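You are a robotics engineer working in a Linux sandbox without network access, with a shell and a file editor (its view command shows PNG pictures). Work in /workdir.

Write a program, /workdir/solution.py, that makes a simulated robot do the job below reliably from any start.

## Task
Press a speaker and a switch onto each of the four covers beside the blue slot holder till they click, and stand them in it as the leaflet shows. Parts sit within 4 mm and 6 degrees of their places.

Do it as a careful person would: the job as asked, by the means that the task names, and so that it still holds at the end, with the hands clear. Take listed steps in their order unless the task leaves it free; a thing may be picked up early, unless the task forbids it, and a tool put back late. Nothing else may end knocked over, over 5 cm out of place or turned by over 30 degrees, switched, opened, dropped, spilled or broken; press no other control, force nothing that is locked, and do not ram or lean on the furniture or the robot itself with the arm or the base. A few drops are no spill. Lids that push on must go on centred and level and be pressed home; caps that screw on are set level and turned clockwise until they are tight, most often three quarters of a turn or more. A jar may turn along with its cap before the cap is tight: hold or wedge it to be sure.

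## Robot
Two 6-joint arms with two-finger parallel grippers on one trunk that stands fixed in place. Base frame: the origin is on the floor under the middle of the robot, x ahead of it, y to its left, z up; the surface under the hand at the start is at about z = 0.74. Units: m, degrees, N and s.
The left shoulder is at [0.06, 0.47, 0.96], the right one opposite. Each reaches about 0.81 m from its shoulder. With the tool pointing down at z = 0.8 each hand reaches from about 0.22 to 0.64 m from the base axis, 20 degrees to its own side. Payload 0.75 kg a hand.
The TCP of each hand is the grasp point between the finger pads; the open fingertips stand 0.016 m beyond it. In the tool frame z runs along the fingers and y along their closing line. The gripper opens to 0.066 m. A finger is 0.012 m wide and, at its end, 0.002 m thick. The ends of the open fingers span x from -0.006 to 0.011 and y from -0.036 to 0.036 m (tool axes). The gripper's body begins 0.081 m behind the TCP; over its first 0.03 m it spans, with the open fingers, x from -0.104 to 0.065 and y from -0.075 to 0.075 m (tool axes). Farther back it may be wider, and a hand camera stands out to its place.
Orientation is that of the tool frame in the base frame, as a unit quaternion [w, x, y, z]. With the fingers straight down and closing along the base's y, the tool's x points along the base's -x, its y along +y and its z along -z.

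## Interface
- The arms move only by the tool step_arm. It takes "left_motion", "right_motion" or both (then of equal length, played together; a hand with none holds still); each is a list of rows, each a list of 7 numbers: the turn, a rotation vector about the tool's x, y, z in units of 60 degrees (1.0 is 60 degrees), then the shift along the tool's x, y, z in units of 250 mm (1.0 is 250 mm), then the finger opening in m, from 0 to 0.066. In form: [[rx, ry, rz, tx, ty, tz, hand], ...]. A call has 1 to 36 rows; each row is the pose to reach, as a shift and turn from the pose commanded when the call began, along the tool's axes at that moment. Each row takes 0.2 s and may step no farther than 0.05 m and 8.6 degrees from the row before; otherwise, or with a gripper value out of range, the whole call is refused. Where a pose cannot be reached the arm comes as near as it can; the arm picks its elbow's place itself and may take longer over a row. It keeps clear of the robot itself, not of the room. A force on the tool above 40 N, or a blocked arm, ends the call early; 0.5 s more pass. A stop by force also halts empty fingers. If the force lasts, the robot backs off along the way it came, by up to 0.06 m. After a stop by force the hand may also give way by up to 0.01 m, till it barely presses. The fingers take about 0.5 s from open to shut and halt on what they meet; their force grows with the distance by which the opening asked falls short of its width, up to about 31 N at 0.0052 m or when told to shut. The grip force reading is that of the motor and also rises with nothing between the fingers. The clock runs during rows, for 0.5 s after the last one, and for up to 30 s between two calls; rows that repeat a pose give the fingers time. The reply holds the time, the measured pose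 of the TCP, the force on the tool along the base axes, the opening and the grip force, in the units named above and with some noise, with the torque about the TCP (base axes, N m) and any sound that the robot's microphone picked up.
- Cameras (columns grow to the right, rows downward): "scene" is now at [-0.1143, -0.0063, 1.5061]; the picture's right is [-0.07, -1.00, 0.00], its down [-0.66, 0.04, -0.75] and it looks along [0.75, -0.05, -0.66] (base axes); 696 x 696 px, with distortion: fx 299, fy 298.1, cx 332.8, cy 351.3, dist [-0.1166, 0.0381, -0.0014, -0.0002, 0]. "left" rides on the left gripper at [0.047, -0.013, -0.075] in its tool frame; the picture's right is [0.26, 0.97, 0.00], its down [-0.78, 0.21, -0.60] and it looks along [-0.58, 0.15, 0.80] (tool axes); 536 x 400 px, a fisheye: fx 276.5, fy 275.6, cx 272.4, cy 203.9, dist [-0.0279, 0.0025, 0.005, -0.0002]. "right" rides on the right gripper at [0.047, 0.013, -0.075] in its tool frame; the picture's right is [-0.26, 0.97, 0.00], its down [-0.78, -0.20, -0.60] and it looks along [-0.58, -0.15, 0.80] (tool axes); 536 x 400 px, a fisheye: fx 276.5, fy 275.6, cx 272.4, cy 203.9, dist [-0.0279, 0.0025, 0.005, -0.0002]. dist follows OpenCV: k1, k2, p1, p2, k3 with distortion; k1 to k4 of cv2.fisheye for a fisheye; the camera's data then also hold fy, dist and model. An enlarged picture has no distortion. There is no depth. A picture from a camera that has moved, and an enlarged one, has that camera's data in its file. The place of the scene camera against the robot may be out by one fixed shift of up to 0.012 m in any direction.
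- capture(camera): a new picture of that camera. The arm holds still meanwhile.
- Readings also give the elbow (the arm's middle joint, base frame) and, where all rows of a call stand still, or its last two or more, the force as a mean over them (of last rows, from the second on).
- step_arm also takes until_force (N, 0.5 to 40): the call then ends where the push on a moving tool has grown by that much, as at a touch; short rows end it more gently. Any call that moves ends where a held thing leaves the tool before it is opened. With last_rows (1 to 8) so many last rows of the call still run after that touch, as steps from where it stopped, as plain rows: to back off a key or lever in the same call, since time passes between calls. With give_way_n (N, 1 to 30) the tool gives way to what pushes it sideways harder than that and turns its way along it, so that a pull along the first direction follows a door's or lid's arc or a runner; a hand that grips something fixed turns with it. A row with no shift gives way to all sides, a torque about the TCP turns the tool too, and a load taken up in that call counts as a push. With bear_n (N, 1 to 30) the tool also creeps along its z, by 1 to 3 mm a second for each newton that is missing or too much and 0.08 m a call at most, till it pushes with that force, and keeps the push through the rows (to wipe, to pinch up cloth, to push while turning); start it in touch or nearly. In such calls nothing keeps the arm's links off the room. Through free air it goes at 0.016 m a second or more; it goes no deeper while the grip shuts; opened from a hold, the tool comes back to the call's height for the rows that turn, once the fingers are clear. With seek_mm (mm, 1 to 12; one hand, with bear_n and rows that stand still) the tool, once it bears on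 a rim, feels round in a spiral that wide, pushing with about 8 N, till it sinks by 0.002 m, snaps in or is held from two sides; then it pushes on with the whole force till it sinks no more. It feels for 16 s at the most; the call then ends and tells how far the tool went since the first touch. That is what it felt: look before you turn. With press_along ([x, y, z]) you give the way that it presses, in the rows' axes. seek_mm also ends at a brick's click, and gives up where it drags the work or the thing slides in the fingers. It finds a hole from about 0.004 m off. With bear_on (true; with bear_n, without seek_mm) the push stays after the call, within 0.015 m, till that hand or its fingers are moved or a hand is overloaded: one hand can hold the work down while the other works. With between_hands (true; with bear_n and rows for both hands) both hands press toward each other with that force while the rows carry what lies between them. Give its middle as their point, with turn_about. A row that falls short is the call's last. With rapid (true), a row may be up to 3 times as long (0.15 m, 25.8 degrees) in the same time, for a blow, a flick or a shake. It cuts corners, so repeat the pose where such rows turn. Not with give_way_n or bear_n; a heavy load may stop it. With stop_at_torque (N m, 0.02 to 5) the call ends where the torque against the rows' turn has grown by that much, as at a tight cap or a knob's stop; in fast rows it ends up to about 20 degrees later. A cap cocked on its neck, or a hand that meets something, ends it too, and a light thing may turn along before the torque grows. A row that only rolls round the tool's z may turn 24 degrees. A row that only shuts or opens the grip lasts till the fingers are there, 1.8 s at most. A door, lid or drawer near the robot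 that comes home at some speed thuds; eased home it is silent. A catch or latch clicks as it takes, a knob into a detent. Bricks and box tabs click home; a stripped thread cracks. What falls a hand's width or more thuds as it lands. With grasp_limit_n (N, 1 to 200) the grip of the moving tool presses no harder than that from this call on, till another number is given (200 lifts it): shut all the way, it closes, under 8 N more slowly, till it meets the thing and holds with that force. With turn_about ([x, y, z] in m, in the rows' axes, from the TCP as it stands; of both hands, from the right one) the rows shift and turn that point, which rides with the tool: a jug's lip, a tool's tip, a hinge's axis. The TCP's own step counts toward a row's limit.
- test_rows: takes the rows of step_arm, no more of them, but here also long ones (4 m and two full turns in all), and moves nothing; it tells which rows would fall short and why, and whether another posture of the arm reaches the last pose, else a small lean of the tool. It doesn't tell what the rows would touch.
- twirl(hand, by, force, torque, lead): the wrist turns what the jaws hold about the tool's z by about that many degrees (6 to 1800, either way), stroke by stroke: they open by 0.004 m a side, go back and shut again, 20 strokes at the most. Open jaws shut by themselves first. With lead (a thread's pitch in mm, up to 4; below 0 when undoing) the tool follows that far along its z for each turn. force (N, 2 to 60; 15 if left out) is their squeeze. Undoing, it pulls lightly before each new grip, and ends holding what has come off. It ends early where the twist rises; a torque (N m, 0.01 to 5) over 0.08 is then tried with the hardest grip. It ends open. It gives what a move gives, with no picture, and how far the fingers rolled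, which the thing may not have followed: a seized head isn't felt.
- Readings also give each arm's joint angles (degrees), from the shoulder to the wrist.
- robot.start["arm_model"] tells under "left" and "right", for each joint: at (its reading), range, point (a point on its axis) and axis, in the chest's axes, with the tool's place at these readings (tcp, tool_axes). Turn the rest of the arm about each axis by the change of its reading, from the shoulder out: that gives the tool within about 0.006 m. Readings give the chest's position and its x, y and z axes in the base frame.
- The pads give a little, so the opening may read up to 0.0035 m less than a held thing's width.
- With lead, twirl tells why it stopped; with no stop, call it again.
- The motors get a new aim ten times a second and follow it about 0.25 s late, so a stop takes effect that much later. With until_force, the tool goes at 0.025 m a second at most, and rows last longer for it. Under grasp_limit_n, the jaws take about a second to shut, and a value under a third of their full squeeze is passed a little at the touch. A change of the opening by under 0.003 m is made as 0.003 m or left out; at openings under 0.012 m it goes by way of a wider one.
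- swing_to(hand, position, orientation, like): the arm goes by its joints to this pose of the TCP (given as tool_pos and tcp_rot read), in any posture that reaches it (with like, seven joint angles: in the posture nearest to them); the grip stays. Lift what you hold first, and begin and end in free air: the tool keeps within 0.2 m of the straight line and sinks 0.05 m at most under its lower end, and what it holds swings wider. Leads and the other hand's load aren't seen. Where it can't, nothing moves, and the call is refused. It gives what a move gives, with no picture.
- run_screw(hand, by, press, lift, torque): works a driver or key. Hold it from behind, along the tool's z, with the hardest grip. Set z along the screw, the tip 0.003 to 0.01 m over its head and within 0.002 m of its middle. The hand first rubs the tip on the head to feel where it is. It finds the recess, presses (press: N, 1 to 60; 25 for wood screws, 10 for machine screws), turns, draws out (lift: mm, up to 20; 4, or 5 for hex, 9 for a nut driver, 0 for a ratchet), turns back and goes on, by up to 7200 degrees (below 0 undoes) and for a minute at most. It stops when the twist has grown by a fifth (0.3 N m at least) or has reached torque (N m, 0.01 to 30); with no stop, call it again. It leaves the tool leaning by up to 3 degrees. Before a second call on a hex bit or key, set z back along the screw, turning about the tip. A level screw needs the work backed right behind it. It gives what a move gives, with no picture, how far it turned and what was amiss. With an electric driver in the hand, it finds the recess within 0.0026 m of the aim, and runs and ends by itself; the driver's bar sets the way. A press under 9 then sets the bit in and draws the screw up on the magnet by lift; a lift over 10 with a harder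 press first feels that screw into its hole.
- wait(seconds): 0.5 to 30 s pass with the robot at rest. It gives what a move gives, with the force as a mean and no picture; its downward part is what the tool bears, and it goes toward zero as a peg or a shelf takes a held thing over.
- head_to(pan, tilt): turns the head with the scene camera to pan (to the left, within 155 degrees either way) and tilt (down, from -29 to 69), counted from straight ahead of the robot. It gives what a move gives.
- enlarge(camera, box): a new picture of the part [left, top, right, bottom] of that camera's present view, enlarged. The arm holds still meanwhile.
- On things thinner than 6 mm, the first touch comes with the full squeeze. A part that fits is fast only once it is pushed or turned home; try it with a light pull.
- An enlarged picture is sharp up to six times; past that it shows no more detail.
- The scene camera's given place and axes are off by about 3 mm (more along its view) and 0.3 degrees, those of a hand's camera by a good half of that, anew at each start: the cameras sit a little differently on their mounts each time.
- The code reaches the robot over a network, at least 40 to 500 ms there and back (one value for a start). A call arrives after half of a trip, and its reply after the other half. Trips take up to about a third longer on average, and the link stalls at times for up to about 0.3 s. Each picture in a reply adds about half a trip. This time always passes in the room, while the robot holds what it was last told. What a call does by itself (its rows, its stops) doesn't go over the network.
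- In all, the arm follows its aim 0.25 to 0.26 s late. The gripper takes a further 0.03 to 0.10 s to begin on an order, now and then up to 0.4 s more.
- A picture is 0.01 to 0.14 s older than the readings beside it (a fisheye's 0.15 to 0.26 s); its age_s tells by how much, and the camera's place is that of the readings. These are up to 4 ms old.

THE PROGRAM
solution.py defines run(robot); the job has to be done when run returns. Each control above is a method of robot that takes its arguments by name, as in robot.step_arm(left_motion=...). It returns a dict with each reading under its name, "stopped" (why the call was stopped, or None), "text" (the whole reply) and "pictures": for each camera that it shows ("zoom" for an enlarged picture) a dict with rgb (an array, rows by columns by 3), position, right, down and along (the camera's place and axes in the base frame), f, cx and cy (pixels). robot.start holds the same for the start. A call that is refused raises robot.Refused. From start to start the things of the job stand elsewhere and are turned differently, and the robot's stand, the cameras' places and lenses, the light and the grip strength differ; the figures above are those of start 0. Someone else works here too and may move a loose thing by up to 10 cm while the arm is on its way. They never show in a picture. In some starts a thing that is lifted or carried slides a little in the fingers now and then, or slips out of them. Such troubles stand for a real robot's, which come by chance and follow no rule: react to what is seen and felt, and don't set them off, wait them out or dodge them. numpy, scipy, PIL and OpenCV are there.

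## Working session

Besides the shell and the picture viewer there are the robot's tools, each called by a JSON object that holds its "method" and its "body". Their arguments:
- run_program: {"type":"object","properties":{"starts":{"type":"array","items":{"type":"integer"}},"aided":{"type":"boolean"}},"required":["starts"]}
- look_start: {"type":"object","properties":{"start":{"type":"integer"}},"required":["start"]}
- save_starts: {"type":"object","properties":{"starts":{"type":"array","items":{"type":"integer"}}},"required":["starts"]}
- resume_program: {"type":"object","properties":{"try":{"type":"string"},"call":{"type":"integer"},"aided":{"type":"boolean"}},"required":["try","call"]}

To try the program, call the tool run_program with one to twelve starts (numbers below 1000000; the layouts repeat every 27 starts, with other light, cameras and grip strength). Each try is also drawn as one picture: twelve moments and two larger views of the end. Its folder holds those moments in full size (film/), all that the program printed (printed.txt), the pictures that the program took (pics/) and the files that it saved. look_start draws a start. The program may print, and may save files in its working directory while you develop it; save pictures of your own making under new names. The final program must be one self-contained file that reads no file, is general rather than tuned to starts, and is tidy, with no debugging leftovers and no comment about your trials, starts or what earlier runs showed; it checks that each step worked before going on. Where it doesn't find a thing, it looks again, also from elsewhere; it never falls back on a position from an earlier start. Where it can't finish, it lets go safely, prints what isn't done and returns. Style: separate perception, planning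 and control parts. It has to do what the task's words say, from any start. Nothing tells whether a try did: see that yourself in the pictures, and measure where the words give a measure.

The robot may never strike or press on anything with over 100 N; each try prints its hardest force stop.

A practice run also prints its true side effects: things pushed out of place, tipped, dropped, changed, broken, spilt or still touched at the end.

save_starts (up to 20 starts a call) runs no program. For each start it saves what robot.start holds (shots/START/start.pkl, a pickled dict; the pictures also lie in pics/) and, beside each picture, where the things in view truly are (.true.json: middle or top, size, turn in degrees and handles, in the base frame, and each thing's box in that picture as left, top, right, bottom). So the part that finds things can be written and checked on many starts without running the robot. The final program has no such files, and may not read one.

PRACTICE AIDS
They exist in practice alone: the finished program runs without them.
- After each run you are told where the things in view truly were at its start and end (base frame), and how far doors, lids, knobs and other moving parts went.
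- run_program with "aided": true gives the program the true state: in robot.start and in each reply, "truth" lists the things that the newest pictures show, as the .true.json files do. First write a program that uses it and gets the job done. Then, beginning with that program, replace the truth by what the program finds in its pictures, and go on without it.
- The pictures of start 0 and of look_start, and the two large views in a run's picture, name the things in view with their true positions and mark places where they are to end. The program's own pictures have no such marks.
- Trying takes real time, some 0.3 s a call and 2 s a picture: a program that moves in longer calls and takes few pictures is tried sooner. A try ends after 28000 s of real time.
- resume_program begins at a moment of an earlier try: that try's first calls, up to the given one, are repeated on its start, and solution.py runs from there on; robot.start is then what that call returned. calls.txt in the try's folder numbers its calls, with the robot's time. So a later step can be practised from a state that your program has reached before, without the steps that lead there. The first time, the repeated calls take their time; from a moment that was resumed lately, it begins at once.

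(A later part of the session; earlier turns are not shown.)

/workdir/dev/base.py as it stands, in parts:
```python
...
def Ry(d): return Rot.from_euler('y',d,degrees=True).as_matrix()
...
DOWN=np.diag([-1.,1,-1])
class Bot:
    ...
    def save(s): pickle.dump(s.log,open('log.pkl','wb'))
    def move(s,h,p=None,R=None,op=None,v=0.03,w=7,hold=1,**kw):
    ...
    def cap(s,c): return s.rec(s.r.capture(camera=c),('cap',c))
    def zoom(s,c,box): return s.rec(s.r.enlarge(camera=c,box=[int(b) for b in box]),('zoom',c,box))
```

{"method": "run_program", "body": {"starts": [0], "aided": true}}

```text
start 0: the program ran to its end; ended at 21 s after 23 calls; force stops 0; side effects: none; picture: runs/003_start0/film.png
truly, at the start (base frame, m): bare safe cover middle [0.399, -0.056, 0.749], turned -87.0 degrees; bare safe cover middle [0.402, -0.232, 0.749], turned -159.0 degrees; bare safe cover middle [0.603, -0.055, 0.749], turned -84.0 degrees; bare safe cover middle [0.626, -0.212, 0.749], turned -93.0 degrees; green safe speaker middle [0.4, 0.172, 0.756], turned -90.0 degrees; silver power switch middle [0.307, 0.181, 0.743], turned -80.0 degrees; green safe speaker middle [0.4, 0.136, 0.756], turned -90.0 degrees; silver power switch middle [0.302, 0.112, 0.743], turned 73.0 degrees; green safe speaker middle [0.4, 0.1, 0.756], turned -90.0 degrees; silver power switch middle [0.302, 0.053, 0.743], turned 77.0 degrees; green safe speaker middle [0.4, 0.064, 0.756], turned -90.0 degrees; silver power switch middle [0.358, 0.064, 0.757], turned -90.0 degrees; white parts board middle [0.378, 0.118, 0.747], turned -90.0 degrees; grey tray middle [0.415, 0.305, 0.751], turned -90.0 degrees
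truly, at the end (base frame, m): bare safe cover middle [0.399, -0.056, 0.749], turned -87.0 degrees; bare safe cover middle [0.402, -0.232, 0.749], turned -159.0 degrees; bare safe cover middle [0.603, -0.055, 0.749], turned -84.0 degrees; bare safe cover middle [0.626, -0.212, 0.749], turned -93.0 degrees; green safe speaker middle [0.4, 0.172, 0.756], turned -90.0 degrees; silver power switch middle [0.307, 0.181, 0.743], turned -80.0 degrees; green safe speaker middle [0.4, 0.136, 0.756], turned -90.0 degrees; silver power switch middle [0.302, 0.112, 0.743], turned 73.0 degrees; green safe speaker middle [0.4, 0.1, 0.756], turned -90.0 degrees; silver power switch middle [0.302, 0.053, 0.743], turned 77.0 degrees; green safe speaker middle [0.4, 0.064, 0.756], turned -90.0 degrees; grey tray middle [0.415, 0.305, 0.751], turned -90.0 degrees; leaflet middle [0.836, -0.048, 0.873], turned -93.0 degrees; white parts board middle [0.378, 0.118, 0.747], turned -90.0 degrees; yellow cloth middle [0.452, 0.537, 0.756], its own corners [[0.421, 0.619, 0.741], [0.372, 0.531, 0.76], [0.416, 0.433, 0.741], [0.537, 0.543, 0.741]], 30% lying open; green test cell middle [0.66, 0.34, 0.765], turned -90.0 degrees
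txt', 'pics'] True
1 right move [ 0.42 -0.09  0.83] err mm [-2.1  0.4  3.5] deg [-0.34  0.23  0.11] F [-6.9, -6.7, 1.9] op 0.0659 0.0 None []
time: 2.6
left_tool_pos: [0.3262, 0.1378, 0.9961]
left_tcp_rot: [-0.003, 0.001, 1.0, 0.004]
left_ft_force: [1.1, -1.1, 2.2]
left_moment: [0.1, 0.12, -0.02]
left_opening: 0.0659
left_grip_force: 0.1
left_joint angles: [51.3, 14.0, 0.0, 83.8, 0.0, 82.8, 51.2]
left_elbow: [0.1421, 0.368, 1.237]
right_tool_pos: [0.4179, -0.0896, 0.8335]
right_tcp_rot: [-0.002, -0.001, 1.0, -0.003]
right_ft_force: [-6.9, -6.7, 1.9]
right_moment: [-0.12, 0.17, -0.04]
right_opening: 0.0659
right_grip_force: 0.0
right_joint angles: [46.8, 41.9, 0.0, 69.7, -0.1, 68.8, 46.6]
right_elbow: [0.2279, -0.2918, 1.143]
right joints allow a turn about the tool's z of: [120.0, -220.0]
chest position: [-0.0001, -0.0002, 0.96]
chest axes: [[1.0, 0.0, 0.0], [0.0, 1.0, 0.0], [0.0, 0.0, 1.0]]
head pan, tilt: [-3.9, 41.5]
taken
2.40 times; it has an f, cx and cy of its own
{'position': array([ 0.3707, -0.077 ,  0.909 ]), 'right': array([ 0.2541,  0.9671, -0.0082]), 'down': array([ 0.7782, -0.1995,  0.5956]), 'along': array([ 0.5743, -0.1577, -0.8033]), 'f': 663.7, 'cx': 281.0, 'cy': 279.4, 'age_s': 0.205} (536, 536, 3)
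1.19 times; it has an f, cx and cy of its own
{'position': array([ 0.3707, -0.077 ,  0.9091]), 'right': array([ 0.2541,  0.9671, -0.008 ]), 'down': array([ 0.7781, -0.1996,  0.5956]), 'along': array([ 0.5744, -0.1576, -0.8032]), 'f': 329.3, 'cx': 321.6, 'cy': 447.4, 'age_s': 0.221} (536, 536, 3)
5 right move [ 0.44 -0.09  0.79] err mm [ 0.2 -0.3 -0.3] deg [ 0.   -0.11  0.23] F [-6.3, -6.1, 2.6] op 0.0659 0.1 None []
9 right move [ 0.4  -0.25  0.95] err mm [  2.    2.1 -12.7] deg [ 0.    0.57 -0.11] F [6.8, 4.1, -1.2] op 0.0659 0.1 None []
10 left move [0.38 0.08 0.8 ] err mm [-3.1  0.5  4. ] deg [0.34 0.23 0.  ] F [-6.9, 6.7, 1.1] op 0.0659 0.1 None []
14 left move [0.31 0.11 0.78] err mm [  2.4   3.6 -14.1] deg [0.92 0.34 0.  ] F [5.2, -7.1, -3.7] op 0.0659 0.0 None []
17 left move [0.45 0.11 0.88] err mm [-1.9 -1.9 14.3] deg [-1.15 -0.57  0.  ] F [-9.6, 7.8, -0.9] op 0.0659 0.1 None []
18 left move [0.55 0.11 0.86] err mm [-12.8  -1.2   4.9] deg [-0.8  -0.23  0.23] F [-7.8, 4.7, 0.9] op 0.0659 0.1 None []
21 left move [0.35 0.25 0.98] err mm [ 1.5 -1.2 -7.6] deg [ 0.46  0.92 -0.23] F [6.5, -5.6, 1.1] op 0.0659 0.1 None []
22 right move [0.6 0.  0.9] err mm [-12.7 -18.7  16.9] deg [ 0.77  2.55 -0.05] F [-1.9, -2.0, 1.4] op 0.0659 0.0 None []
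```

```bash
cd /workdir; d=$(ls -d runs/* | tail -1); cat $d/printed.txt | cut -c1-600; ls $d $d/pics | tr '\n' ' '
```

```text
/workdir/runs/003_start0 ['.link', 'solution.py', 'printed.txt', 'pics'] True
1 right move [ 0.42 -0.09  0.83] err mm [-2.1  0.4  3.5] deg [-0.34  0.23  0.11] F [-6.9, -6.7, 1.9] op 0.0659 0.0 None []
time: 2.6
left_tool_pos: [0.3262, 0.1378, 0.9961]
left_tcp_rot: [-0.003, 0.001, 1.0, 0.004]
left_ft_force: [1.1, -1.1, 2.2]
left_moment: [0.1, 0.12, -0.02]
left_opening: 0.0659
left_grip_force: 0.1
left_joint angles: [51.3, 14.0, 0.0, 83.8, 0.0, 82.8, 51.2]
left_elbow: [0.1421, 0.368, 1.237]
right_tool_pos: [0.4179, -0.0896, 0.8335]
right_tcp_rot: [-0.002, -0.001, 1.0, -0.003]
right_ft_force: [-6.9, -6.7, 1.9]
right_moment: [-0.12, 0.17, -0.04]
right_opening: 0.0659
right_grip_force: 0.0
right_joint angles: [46.8, 41.9, 0.0, 69.7, -0.1, 68.8, 46.6]
right_elbow: [0.2279, -0.2918, 1.143]
right joints allow a turn about the tool's z of: [120.0, -220.0]
chest position: [-0.0001, -0.0002, 0.96]
chest axes: [[1.0, 0.0, 0.0], [0.0, 1.0, 0.0], [0.0, 0.0, 1.0]]
head pan, tilt: [-3.9, 41.5]
taken
2.40 times; it has an f, cx and cy of its own
{'position': array([ 0.3707, -0.077 ,  0.909 ]), 'right': array([ 0.2541,  0.9671, -0.0082]), 'down': array([ 0.7782, -0.1995,  0.5956]), 'along': array([ 0.5743, -0.1577, -0.8033]), 'f': 663.7, 'cx': 281.0, 'cy': 279.4, 'age_s': 0.205} (536, 536, 3)
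1.19 times; it has an f, cx and cy of its own
{'position': array([ 0.3707, -0.077 ,  0.9091]), 'right': array([ 0.2541,  0.9671, -0.008 ]), 'down': array([ 0.7781, -0.1996,  0.5956]), 'along': array([ 0.5744, -0.1576, -0.8032]), 'f': 329.3, 'cx': 321.6, 'cy': 447.4, 'age_s': 0.221} (536, 536, 3)
5 right move [ 0.44 -0.09  0.79] err mm [ 0.2 -0.3 -0.3] deg [ 0.   -0.11  0.23] F [-6.3, -6.1, 2.6] op 0.0659 0.1 None []
9 right move [ 0.4  -0.25  0.95] err mm [  2.    2.1 -12.7] deg [ 0.    0.57 -0.11] F [6.8, 4.1, -1.2] op 0.0659 0.1 None []
10 left move [0.38 0.08 0.8 ] err mm [-3.1  0.5  4. ] deg [0.34 0.23 0.  ] F [-6.9, 6.7, 1.1] op 0.0659 0.1 None []
14 left move [0.31 0.11 0.78] err mm [  2.4   3.6 -14.1] deg [0.92 0.34 0.  ] F [5.2, -7.1, -3.7] op 0.0659 0.0 None []
17 left move [0.45 0.11 0.88] err mm [-1.9 -1.9 14.3] deg [-1.15 -0.57  0.  ] F [-9.6, 7.8, -0.9] op 0.0659 0.1 None []
18 left move [0.55 0.11 0.86] err mm [-12.8  -1.2   4.9] deg [-0.8  -0.23  0.23] F [-7.8, 4.7, 0.9] op 0.0659 0.1 None []
21 left move [0.35 0.25 0.98] err mm [ 1.5 -1.2 -7.6] deg [ 0.46  0.92 -0.23] F [6.5, -5.6, 1.1] op 0.0659 0.1 None []
22 right move [0.6 0.  0.9] err mm [-12.7 -18.7  16.9] deg [ 0.77  2.55 -0.05] F [-1.9, -2.0, 1.4] op 0.0659 0.0 None []
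runs/003_start0: calls.txt film film.png log.pkl pics printed.txt solution.py  runs/003_start0/pics: 000_left.json 000_left.png 000_right.json 000_right.png 000_scene.json 000_scene.png 002_right.json 002_right.png 003_zoom.json 003_zoom.png 004_zoom.json 004_zoom.png 006_right.json 006_right.png 007_zoom.json 007_zoom.png 008_zoom.json 008_zoom.png 012_left.json 012_left.png 013_zoom.json 013_zoom.png 014_zoom.json 014_zoom.png 016_left.json 016_left.png 017_zoom.json 017_zoom.png 021_left.json 021_left.png 022_zoom.json 022_zoom.png 026_right.json 026_right.png 
```

```bash
cd /workdir; cat > dev/mont.py <<'EOF'
import sys
from PIL import Image, ImageDraw
def mont(files,out,cols=3,size=None):
    ims=[Image.open(f).convert('RGB') for f in files]
    if size: ims=[i.resize((size,int(size*i.height/i.width)),Image.LANCZOS) for i in ims]
    w=max(i.width for i in ims); h=max(i.height for i in ims)
    cols=min(cols,len(ims))
    W=Image.new('RGB',(cols*w,((len(ims)+cols-1)//cols)*h))
    for k,i in enumerate(ims):
        W.paste(i,((k%cols)*w,(k//cols)*h)); ImageDraw.Draw(W).text(((k%cols)*w+3,(k//cols)*h+3),files[k].split('/')[-1],fill=(255,255,0))
    W.save(out)
if __name__=='__main__':
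    mont(sys.argv[3:],'/tmp/m.png',int(sys.argv[1]),int(sys.argv[2]) or None)
EOF
p=runs/003_start0/pics; python3 dev/mont.py 3 0 $p/002_right.png $p/003_zoom.png $p/004_zoom.png $p/006_right.png $p/007_zoom.png $p/008_zoom.png; cp /tmp/m.png /tmp/m1.png;  python3 dev/mont.py 3 0 $p/012_left.png $p/013_zoom.png $p/014_zoom.png $p/016_left.png $p/017_zoom.png $p/021_left.png $p/022_zoom.png $p/026_right.png; ls -l --time-style=full-iso $p runs/003_start0 runs/003_start0/film| grep -v json
```

```text
runs/003_start0:
total 868
-rw-r--r-- 1 agent agent    401 1970-01-01 00:00:00.000000000 +0000 calls.txt
drwxr-xr-x 2 agent agent   4096 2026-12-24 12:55:22.401084280 +0000 film
-rw-r--r-- 1 agent agent 783590 1970-01-01 00:00:00.000000000 +0000 film.png
-rw-r--r-- 1 agent agent  80471 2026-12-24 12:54:58.536389348 +0000 log.pkl
drwxr-xr-x 2 agent agent   4096 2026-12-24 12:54:58.524372941 +0000 pics
-rw-r--r-- 1 agent agent   2559 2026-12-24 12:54:55.849085414 +0000 printed.txt
-rw-r--r-- 1 agent agent   3252 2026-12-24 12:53:59.320090435 +0000 solution.py

runs/003_start0/film:
total 1784
-rw-r--r-- 1 agent agent 149817 1970-01-01 00:00:00.000000000 +0000 00_0s.png
-rw-r--r-- 1 agent agent 149817 1970-01-01 00:00:00.000000000 +0000 01_0s.png
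-rw-r--r-- 1 agent agent 148381 1970-01-01 00:00:00.000000000 +0000 02_7s.png
-rw-r--r-- 1 agent agent 148381 1970-01-01 00:00:00.000000000 +0000 03_7s.png
-rw-r--r-- 1 agent agent 148381 1970-01-01 00:00:00.000000000 +0000 04_7s.png
-rw-r--r-- 1 agent agent 148944 1970-01-01 00:00:00.000000000 +0000 05_14s.png
-rw-r--r-- 1 agent agent 148944 1970-01-01 00:00:00.000000000 +0000 06_14s.png
-rw-r--r-- 1 agent agent 151039 1970-01-01 00:00:00.000000000 +0000 07_21s.png
-rw-r--r-- 1 agent agent 151039 1970-01-01 00:00:00.000000000 +0000 08_21s.png
-rw-r--r-- 1 agent agent 151039 1970-01-01 00:00:00.000000000 +0000 09_21s.png
-rw-r--r-- 1 agent agent 153138 1970-01-01 00:00:00.000000000 +0000 10_21s.png
-rw-r--r-- 1 agent agent 153138 1970-01-01 00:00:00.000000000 +0000 11_21s.png

runs/003_start0/pics:
total 5896
-rw-r--r-- 1 agent agent 273252 1970-01-01 00:00:00.000000000 +0000 000_left.png
-rw-r--r-- 1 agent agent 352606 1970-01-01 00:00:00.000000000 +0000 000_right.png
-rw-r--r-- 1 agent agent 510654 1970-01-01 00:00:00.000000000 +0000 000_scene.png
-rw-r--r-- 1 agent agent 345526 1970-01-01 00:00:00.000000000 +0000 002_right.png
-rw-r--r-- 1 agent agent 434485 1970-01-01 00:00:00.000000000 +0000 003_zoom.png
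-rw-r--r-- 1 agent agent 438918 1970-01-01 00:00:00.000000000 +0000 004_zoom.png
-rw-r--r-- 1 agent agent 341653 1970-01-01 00:00:00.000000000 +0000 006_right.png
-rw-r--r-- 1 agent agent 430588 1970-01-01 00:00:00.000000000 +0000 007_zoom.png
-rw-r--r-- 1 agent agent 429431 1970-01-01 00:00:00.000000000 +0000 008_zoom.png
-rw-r--r-- 1 agent agent 254737 1970-01-01 00:00:00.000000000 +0000 012_left.png
-rw-r--r-- 1 agent agent 304732 1970-01-01 00:00:00.000000000 +0000 013_zoom.png
-rw-r--r-- 1 agent agent 315817 1970-01-01 00:00:00.000000000 +0000 014_zoom.png
-rw-r--r-- 1 agent agent 251519 1970-01-01 00:00:00.000000000 +0000 016_left.png
-rw-r--r-- 1 agent agent 290446 1970-01-01 00:00:00.000000000 +0000 017_zoom.png
-rw-r--r-- 1 agent agent 258638 1970-01-01 00:00:00.000000000 +0000 021_left.png
-rw-r--r-- 1 agent agent 329597 1970-01-01 00:00:00.000000000 +0000 022_zoom.png
-rw-r--r-- 1 agent agent 361959 1970-01-01 00:00:00.000000000 +0000 026_right.png
```

View /tmp/m1.png

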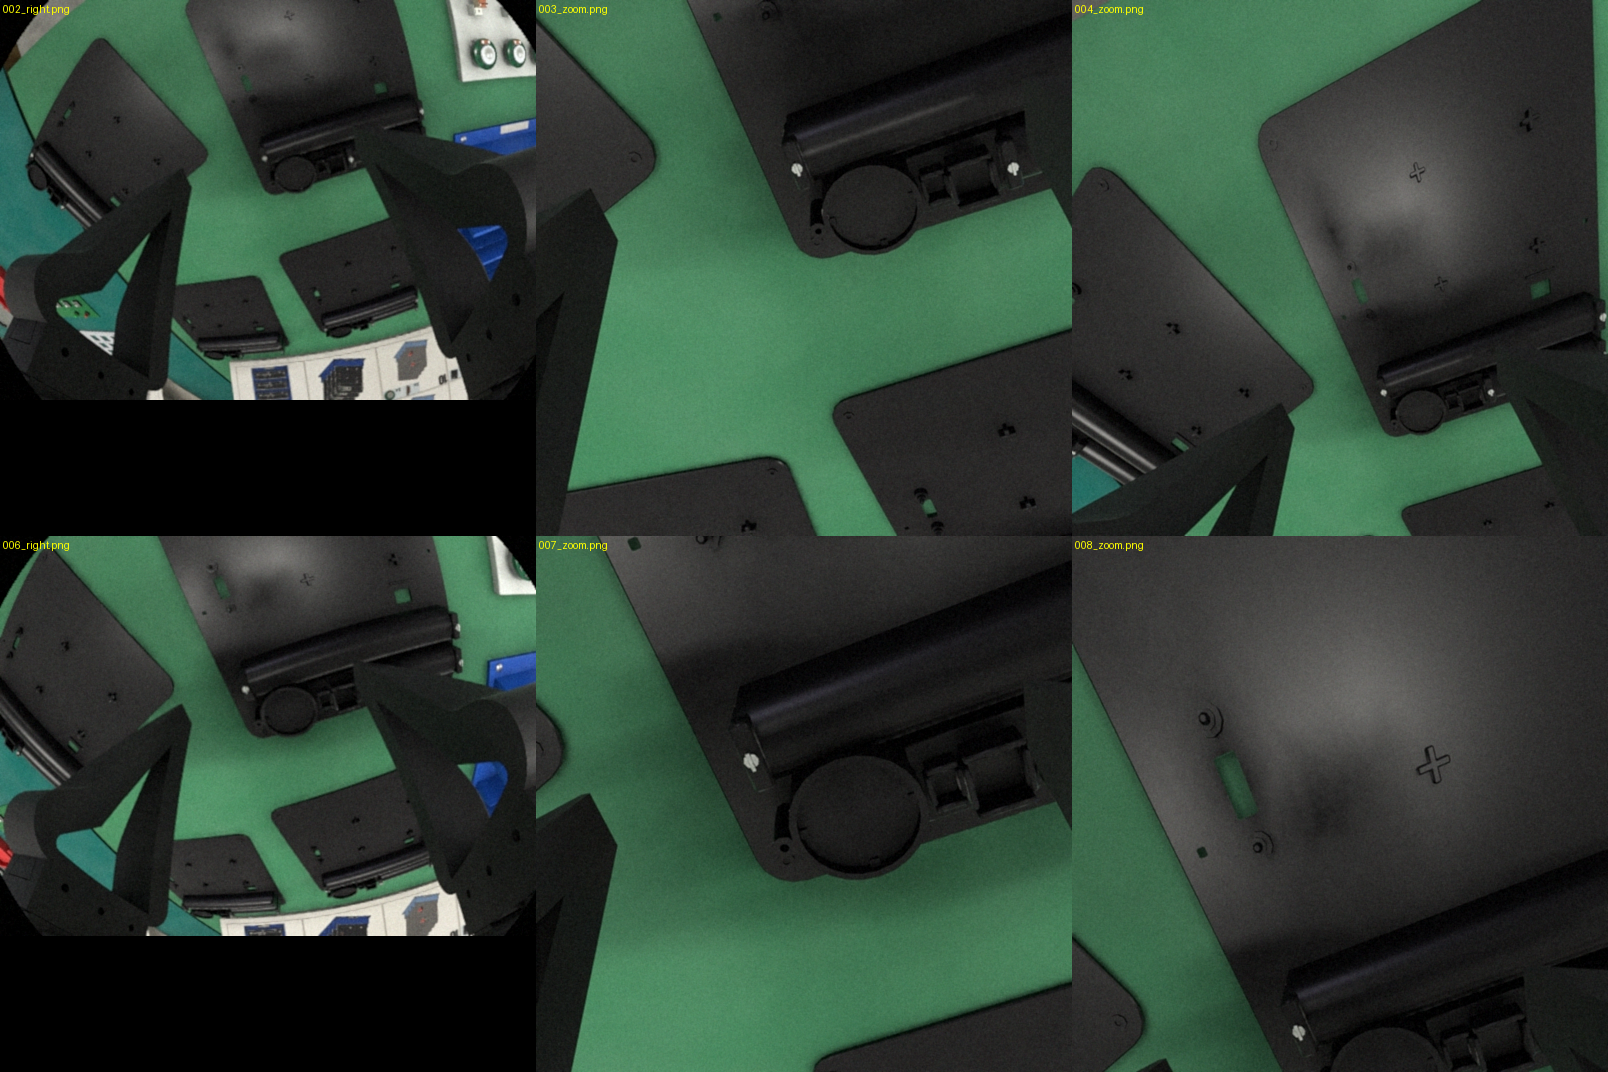

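View /tmp/m.png

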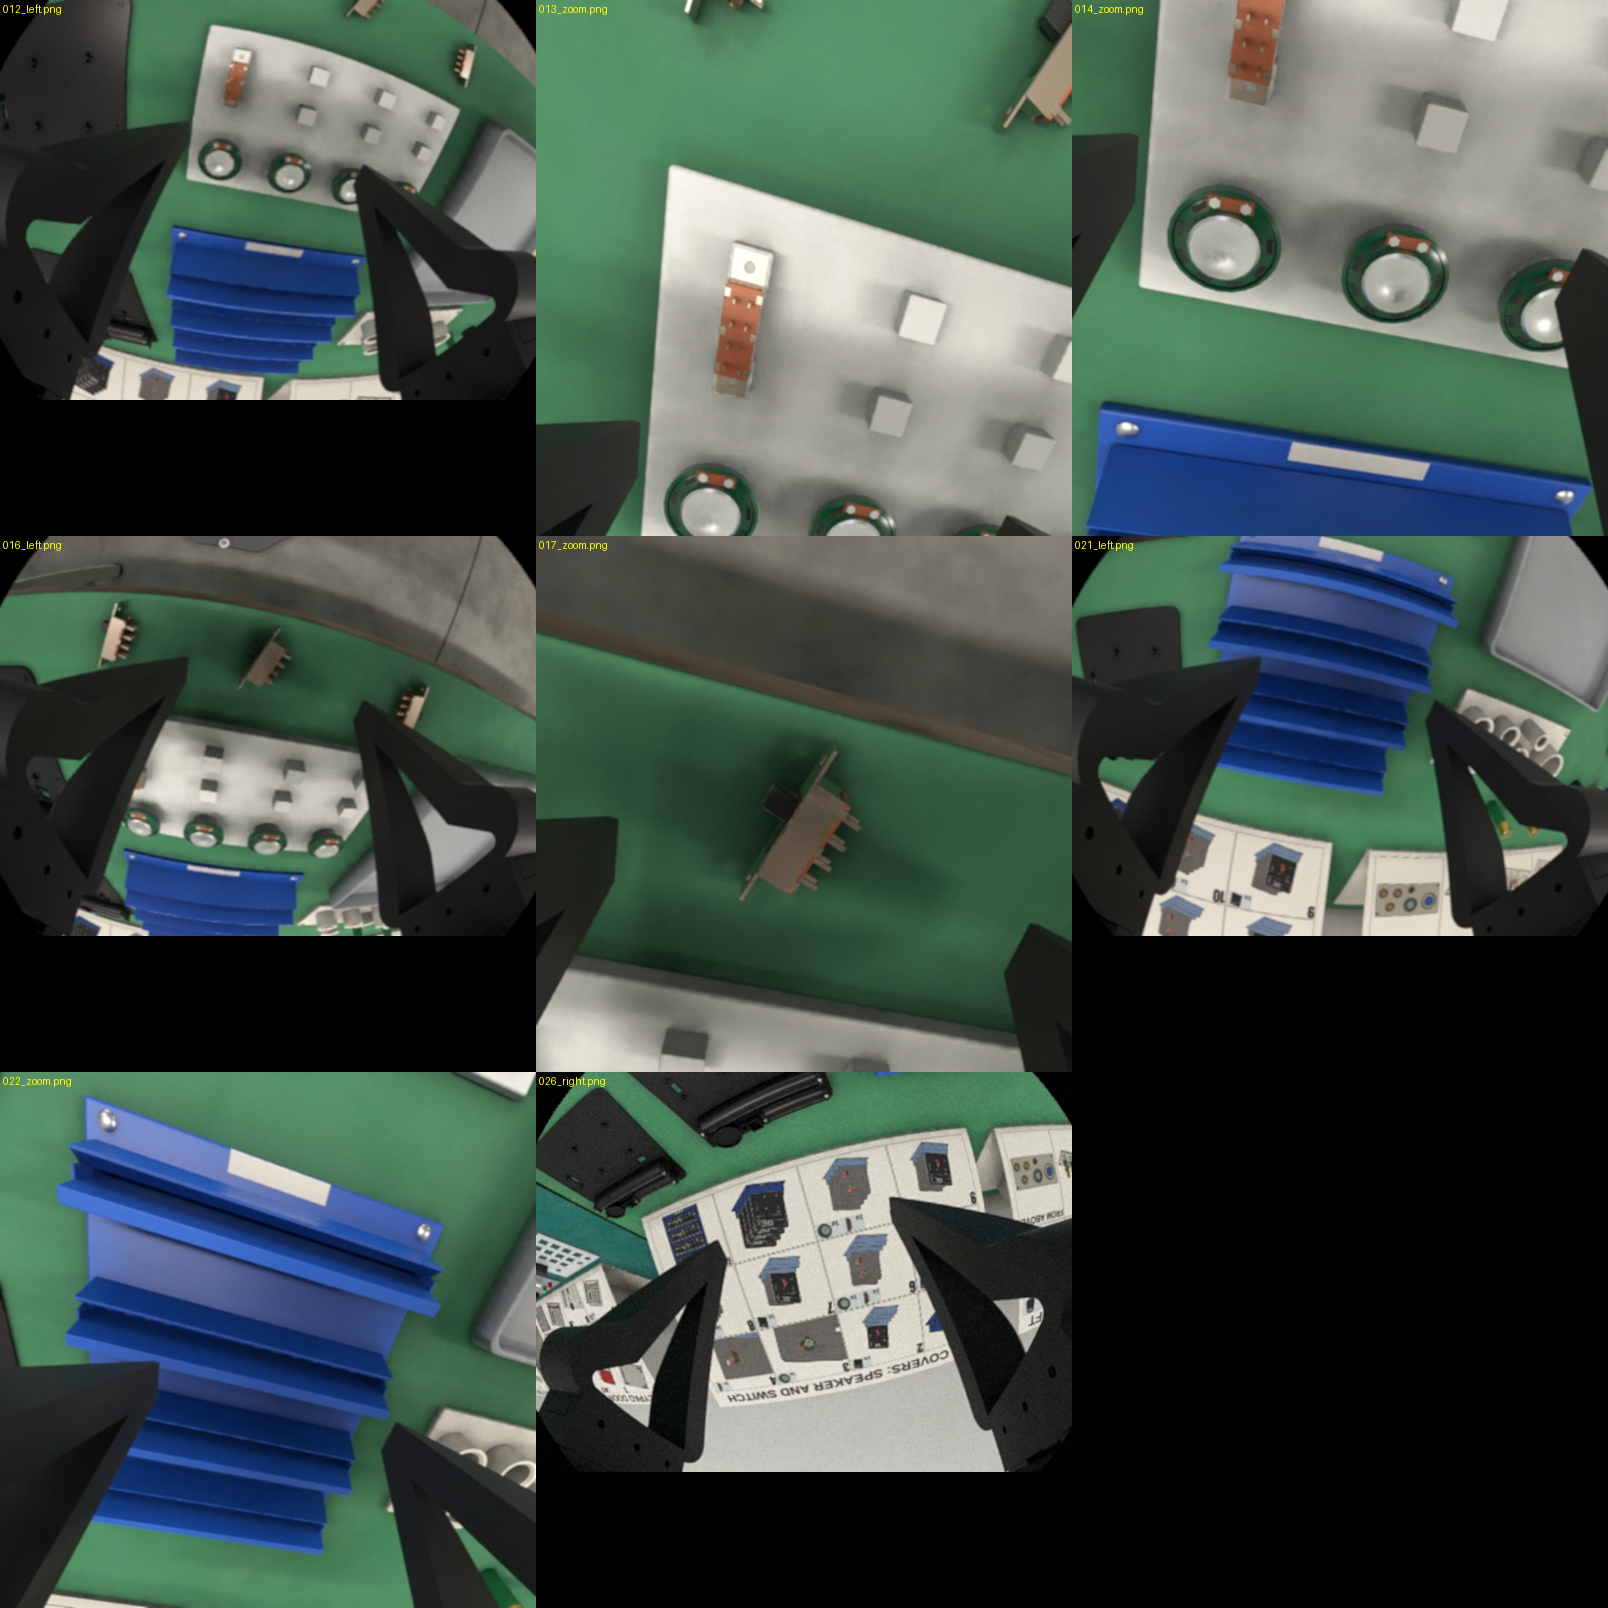

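```bash
cd /workdir; cat > dev/e2.py <<'EOF'
def run(robot):
    import time
    b=Bot(robot)
    for c in [(274,273),(205,285),(225,140),(150,160),(345,255)]:
        t=time.time()
        r=b.zoom('right',[c[0]-45,c[1]-45,c[0]+45,c[1]+45]); print(r['text'], time.time()-t)
    t=time.time();b.move('right',[0.62,-0.04,0.92],Ry(-50)@DOWN);print(time.time()-t)
    t=time.time();r=b.cap('right');print(time.time()-t)
    t=time.time();b.move('right',[0.40,-0.25,0.95],DOWN);print(time.time()-t)
    t=time.time();r=robot.head_to(pan=0,tilt=50);print(r['text'],time.time()-t)
    t=time.time();r=b.cap('scene');print(time.time()-t)
    t=time.time();r=b.zoom('scene',[250,280,450,480]);print(time.time()-t)
    print(robot.test_rows(right_motion=[[0,0,0,0,0,0.2,0.05],[0,1.5,0,0,0,0.2,0.05],[0,-1.5,0,0,0,0.2,0.05]]))
    print([a for a in dir(robot) if not a.startswith('_')])
    b.save()
EOF
cat dev/base.py dev/e2.py > solution.py
```

```text
(no output)
```

{"method": "resume_program", "body": {"try": "runs/003_start0", "call": 23}}

```text
start 0: the program ran to its end; ended at 28 s after 12 calls; force stops 0; side effects: none; picture: runs/004_start0/film.png
truly, at the start (base frame, m): bare safe cover middle [0.399, -0.056, 0.749], turned -87.0 degrees; bare safe cover middle [0.402, -0.232, 0.749], turned -159.0 degrees; bare safe cover middle [0.603, -0.055, 0.749], turned -84.0 degrees; bare safe cover middle [0.626, -0.212, 0.749], turned -93.0 degrees; green safe speaker middle [0.4, 0.172, 0.756], turned -90.0 degrees; silver power switch middle [0.307, 0.181, 0.743], turned -80.0 degrees; green safe speaker middle [0.4, 0.136, 0.756], turned -90.0 degrees; silver power switch middle [0.302, 0.112, 0.743], turned 73.0 degrees; green safe speaker middle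 [0.4, 0.1, 0.756], turned -90.0 degrees; silver power switch middle [0.302, 0.053, 0.743], turned 77.0 degrees; green safe speaker middle [0.4, 0.064, 0.756], turned -90.0 degrees; silver power switch middle [0.358, 0.064, 0.757], turned -90.0 degrees; white parts board middle [0.378, 0.118, 0.747], turned -90.0 degrees; grey tray middle [0.415, 0.305, 0.751], turned -90.0 degrees
truly, at the end (base frame, m): bare safe cover middle [0.399, -0.056, 0.749], turned -87.0 degrees; bare safe cover middle [0.402, -0.232, 0.749], turned -159.0 degrees; bare safe cover middle [0.603, -0.055, 0.749], turned -84.0 degrees; bare safe cover middle [0.626, -0.212, 0.749], turned -93.0 degrees; green safe speaker middle [0.4, 0.172, 0.756], turned -90.0 degrees; silver power switch middle [0.307, 0.181, 0.743], turned -80.0 degrees; green safe speaker middle [0.4, 0.136, 0.756], turned -90.0 degrees; silver power switch middle [0.302, 0.112, 0.743], turned 73.0 degrees; green safe speaker middle [0.4, 0.1, 0.756], turned -90.0 degrees; silver power switch middle [0.302, 0.053, 0.743], turned 77.0 degrees; green safe speaker middle [0.4, 0.064, 0.756], turned -90.0 degrees; silver power switch middle [0.356, 0.065, 0.757], turned -90.0 degrees; grey tray middle [0.415, 0.305, 0.751], turned -90.0 degrees; white parts board middle [0.378, 0.118, 0.747], turned -90.0 degrees; green circuit board middle [0.535, -0.467, 0.752], turned -90.0 degrees; yellow cloth middle [0.452, 0.537, 0.756], its own corners [[0.421, 0.619, 0.741], [0.372, 0.531, 0.76], [0.416, 0.433, 0.741], [0.537, 0.543, 0.741]], 30% lying open
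5.40 times; it has an f, cx and cy of its own 1.4273431301116943
4.85 times; it has an f, cx and cy of its own 1.4182155132293701
5.25 times; it has an f, cx and cy of its own 1.390235185623169
4.34 times; it has an f, cx and cy of its own 1.4188778400421143
5.11 times; it has an f, cx and cy of its own 1.1874659061431885
6 right move [ 0.62 -0.04  0.92] err mm [ -3.6  -0.2 -31. ] deg [-1.99  1.74  0.21] F [12.3, 13.3, -0.8] op 0.0659 0.0 None []
1.5760798454284668
1.6144638061523438
8 right move [ 0.4  -0.25  0.95] err mm [2.4 1.5 8.8] deg [ 1.15 -1.15 -0.23] F [5.9, 4.5, -1.4] op 0.0659 0.1 None []
4.022898435592651
time: 27.4
left_tool_pos: [0.3502, 0.2499, 0.9725]
left_tcp_rot: [-0.009, 0.003, 1.0, 0.006]
left_ft_force: [3.7, -2.7, -1.3]
left_moment: [-0.07, -0.05, 0.0]
left_opening: 0.0659
left_grip_force: 0.0
left_joint angles: [37.2, 4.0, 0.0, 102.1, 0.1, 75.2, 36.8]
left_elbow: [0.1241, 0.4219, 1.255]
right_tool_pos: [0.4009, -0.2494, 0.9583]
right_tcp_rot: [0.009, 0.001, 1.0, 0.011]
right_ft_force: [6.4, 4.5, 1.9]
right_moment: [-0.09, 0.03, -0.01]
right_opening: 0.0659
right_grip_force: 0.1
right_joint angles: [32.7, 10.6, 0.0, 96.0, 0.5, 72.0, 32.5]
right_elbow: [0.156, -0.409, 1.244]
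chest position: [-0.0001, -0.0002, 0.96]
chest axes: [[1.0, 0.0, 0.0], [0.0, 1.0, 0.0], [0.0, 0.0, 1.0]]
head pan, tilt: [-0.1, 50.0] 2.223330020904541
1.8112068176269531
1.85794997215271
{'stopped': None, 'text': 'right hand would fall short: row 2, 3 (row 2: joint 5 at its end (1 is at the shoulder); short by 0.002 m and 31.0 degrees; another posture of the arm reaches the last pose)', 'right hand would fall short': 'row 2, 3 (row 2: joint 5 at its end (1 is at the shoulder); short by 0.002 m and 31.0 degrees; another posture of the arm reaches the last pose)', 'pictures': {}}
['Refused', 'start']
```

```bash
cd /workdir; d=$(ls -d runs/* | tail -1); ls $d/pics | tr '\n' ' '; python3 dev/mont.py 3 0 $(ls $d/pics/*.png | grep -v 000_)
```

```text
027_right.json 027_right.png 028_zoom.json 028_zoom.png 029_zoom.json 029_zoom.png 030_zoom.json 030_zoom.png 031_zoom.json 031_zoom.png 032_zoom.json 032_zoom.png 034_right.json 034_right.png 038_scene.json 038_scene.png 039_zoom.json 039_zoom.png 
```

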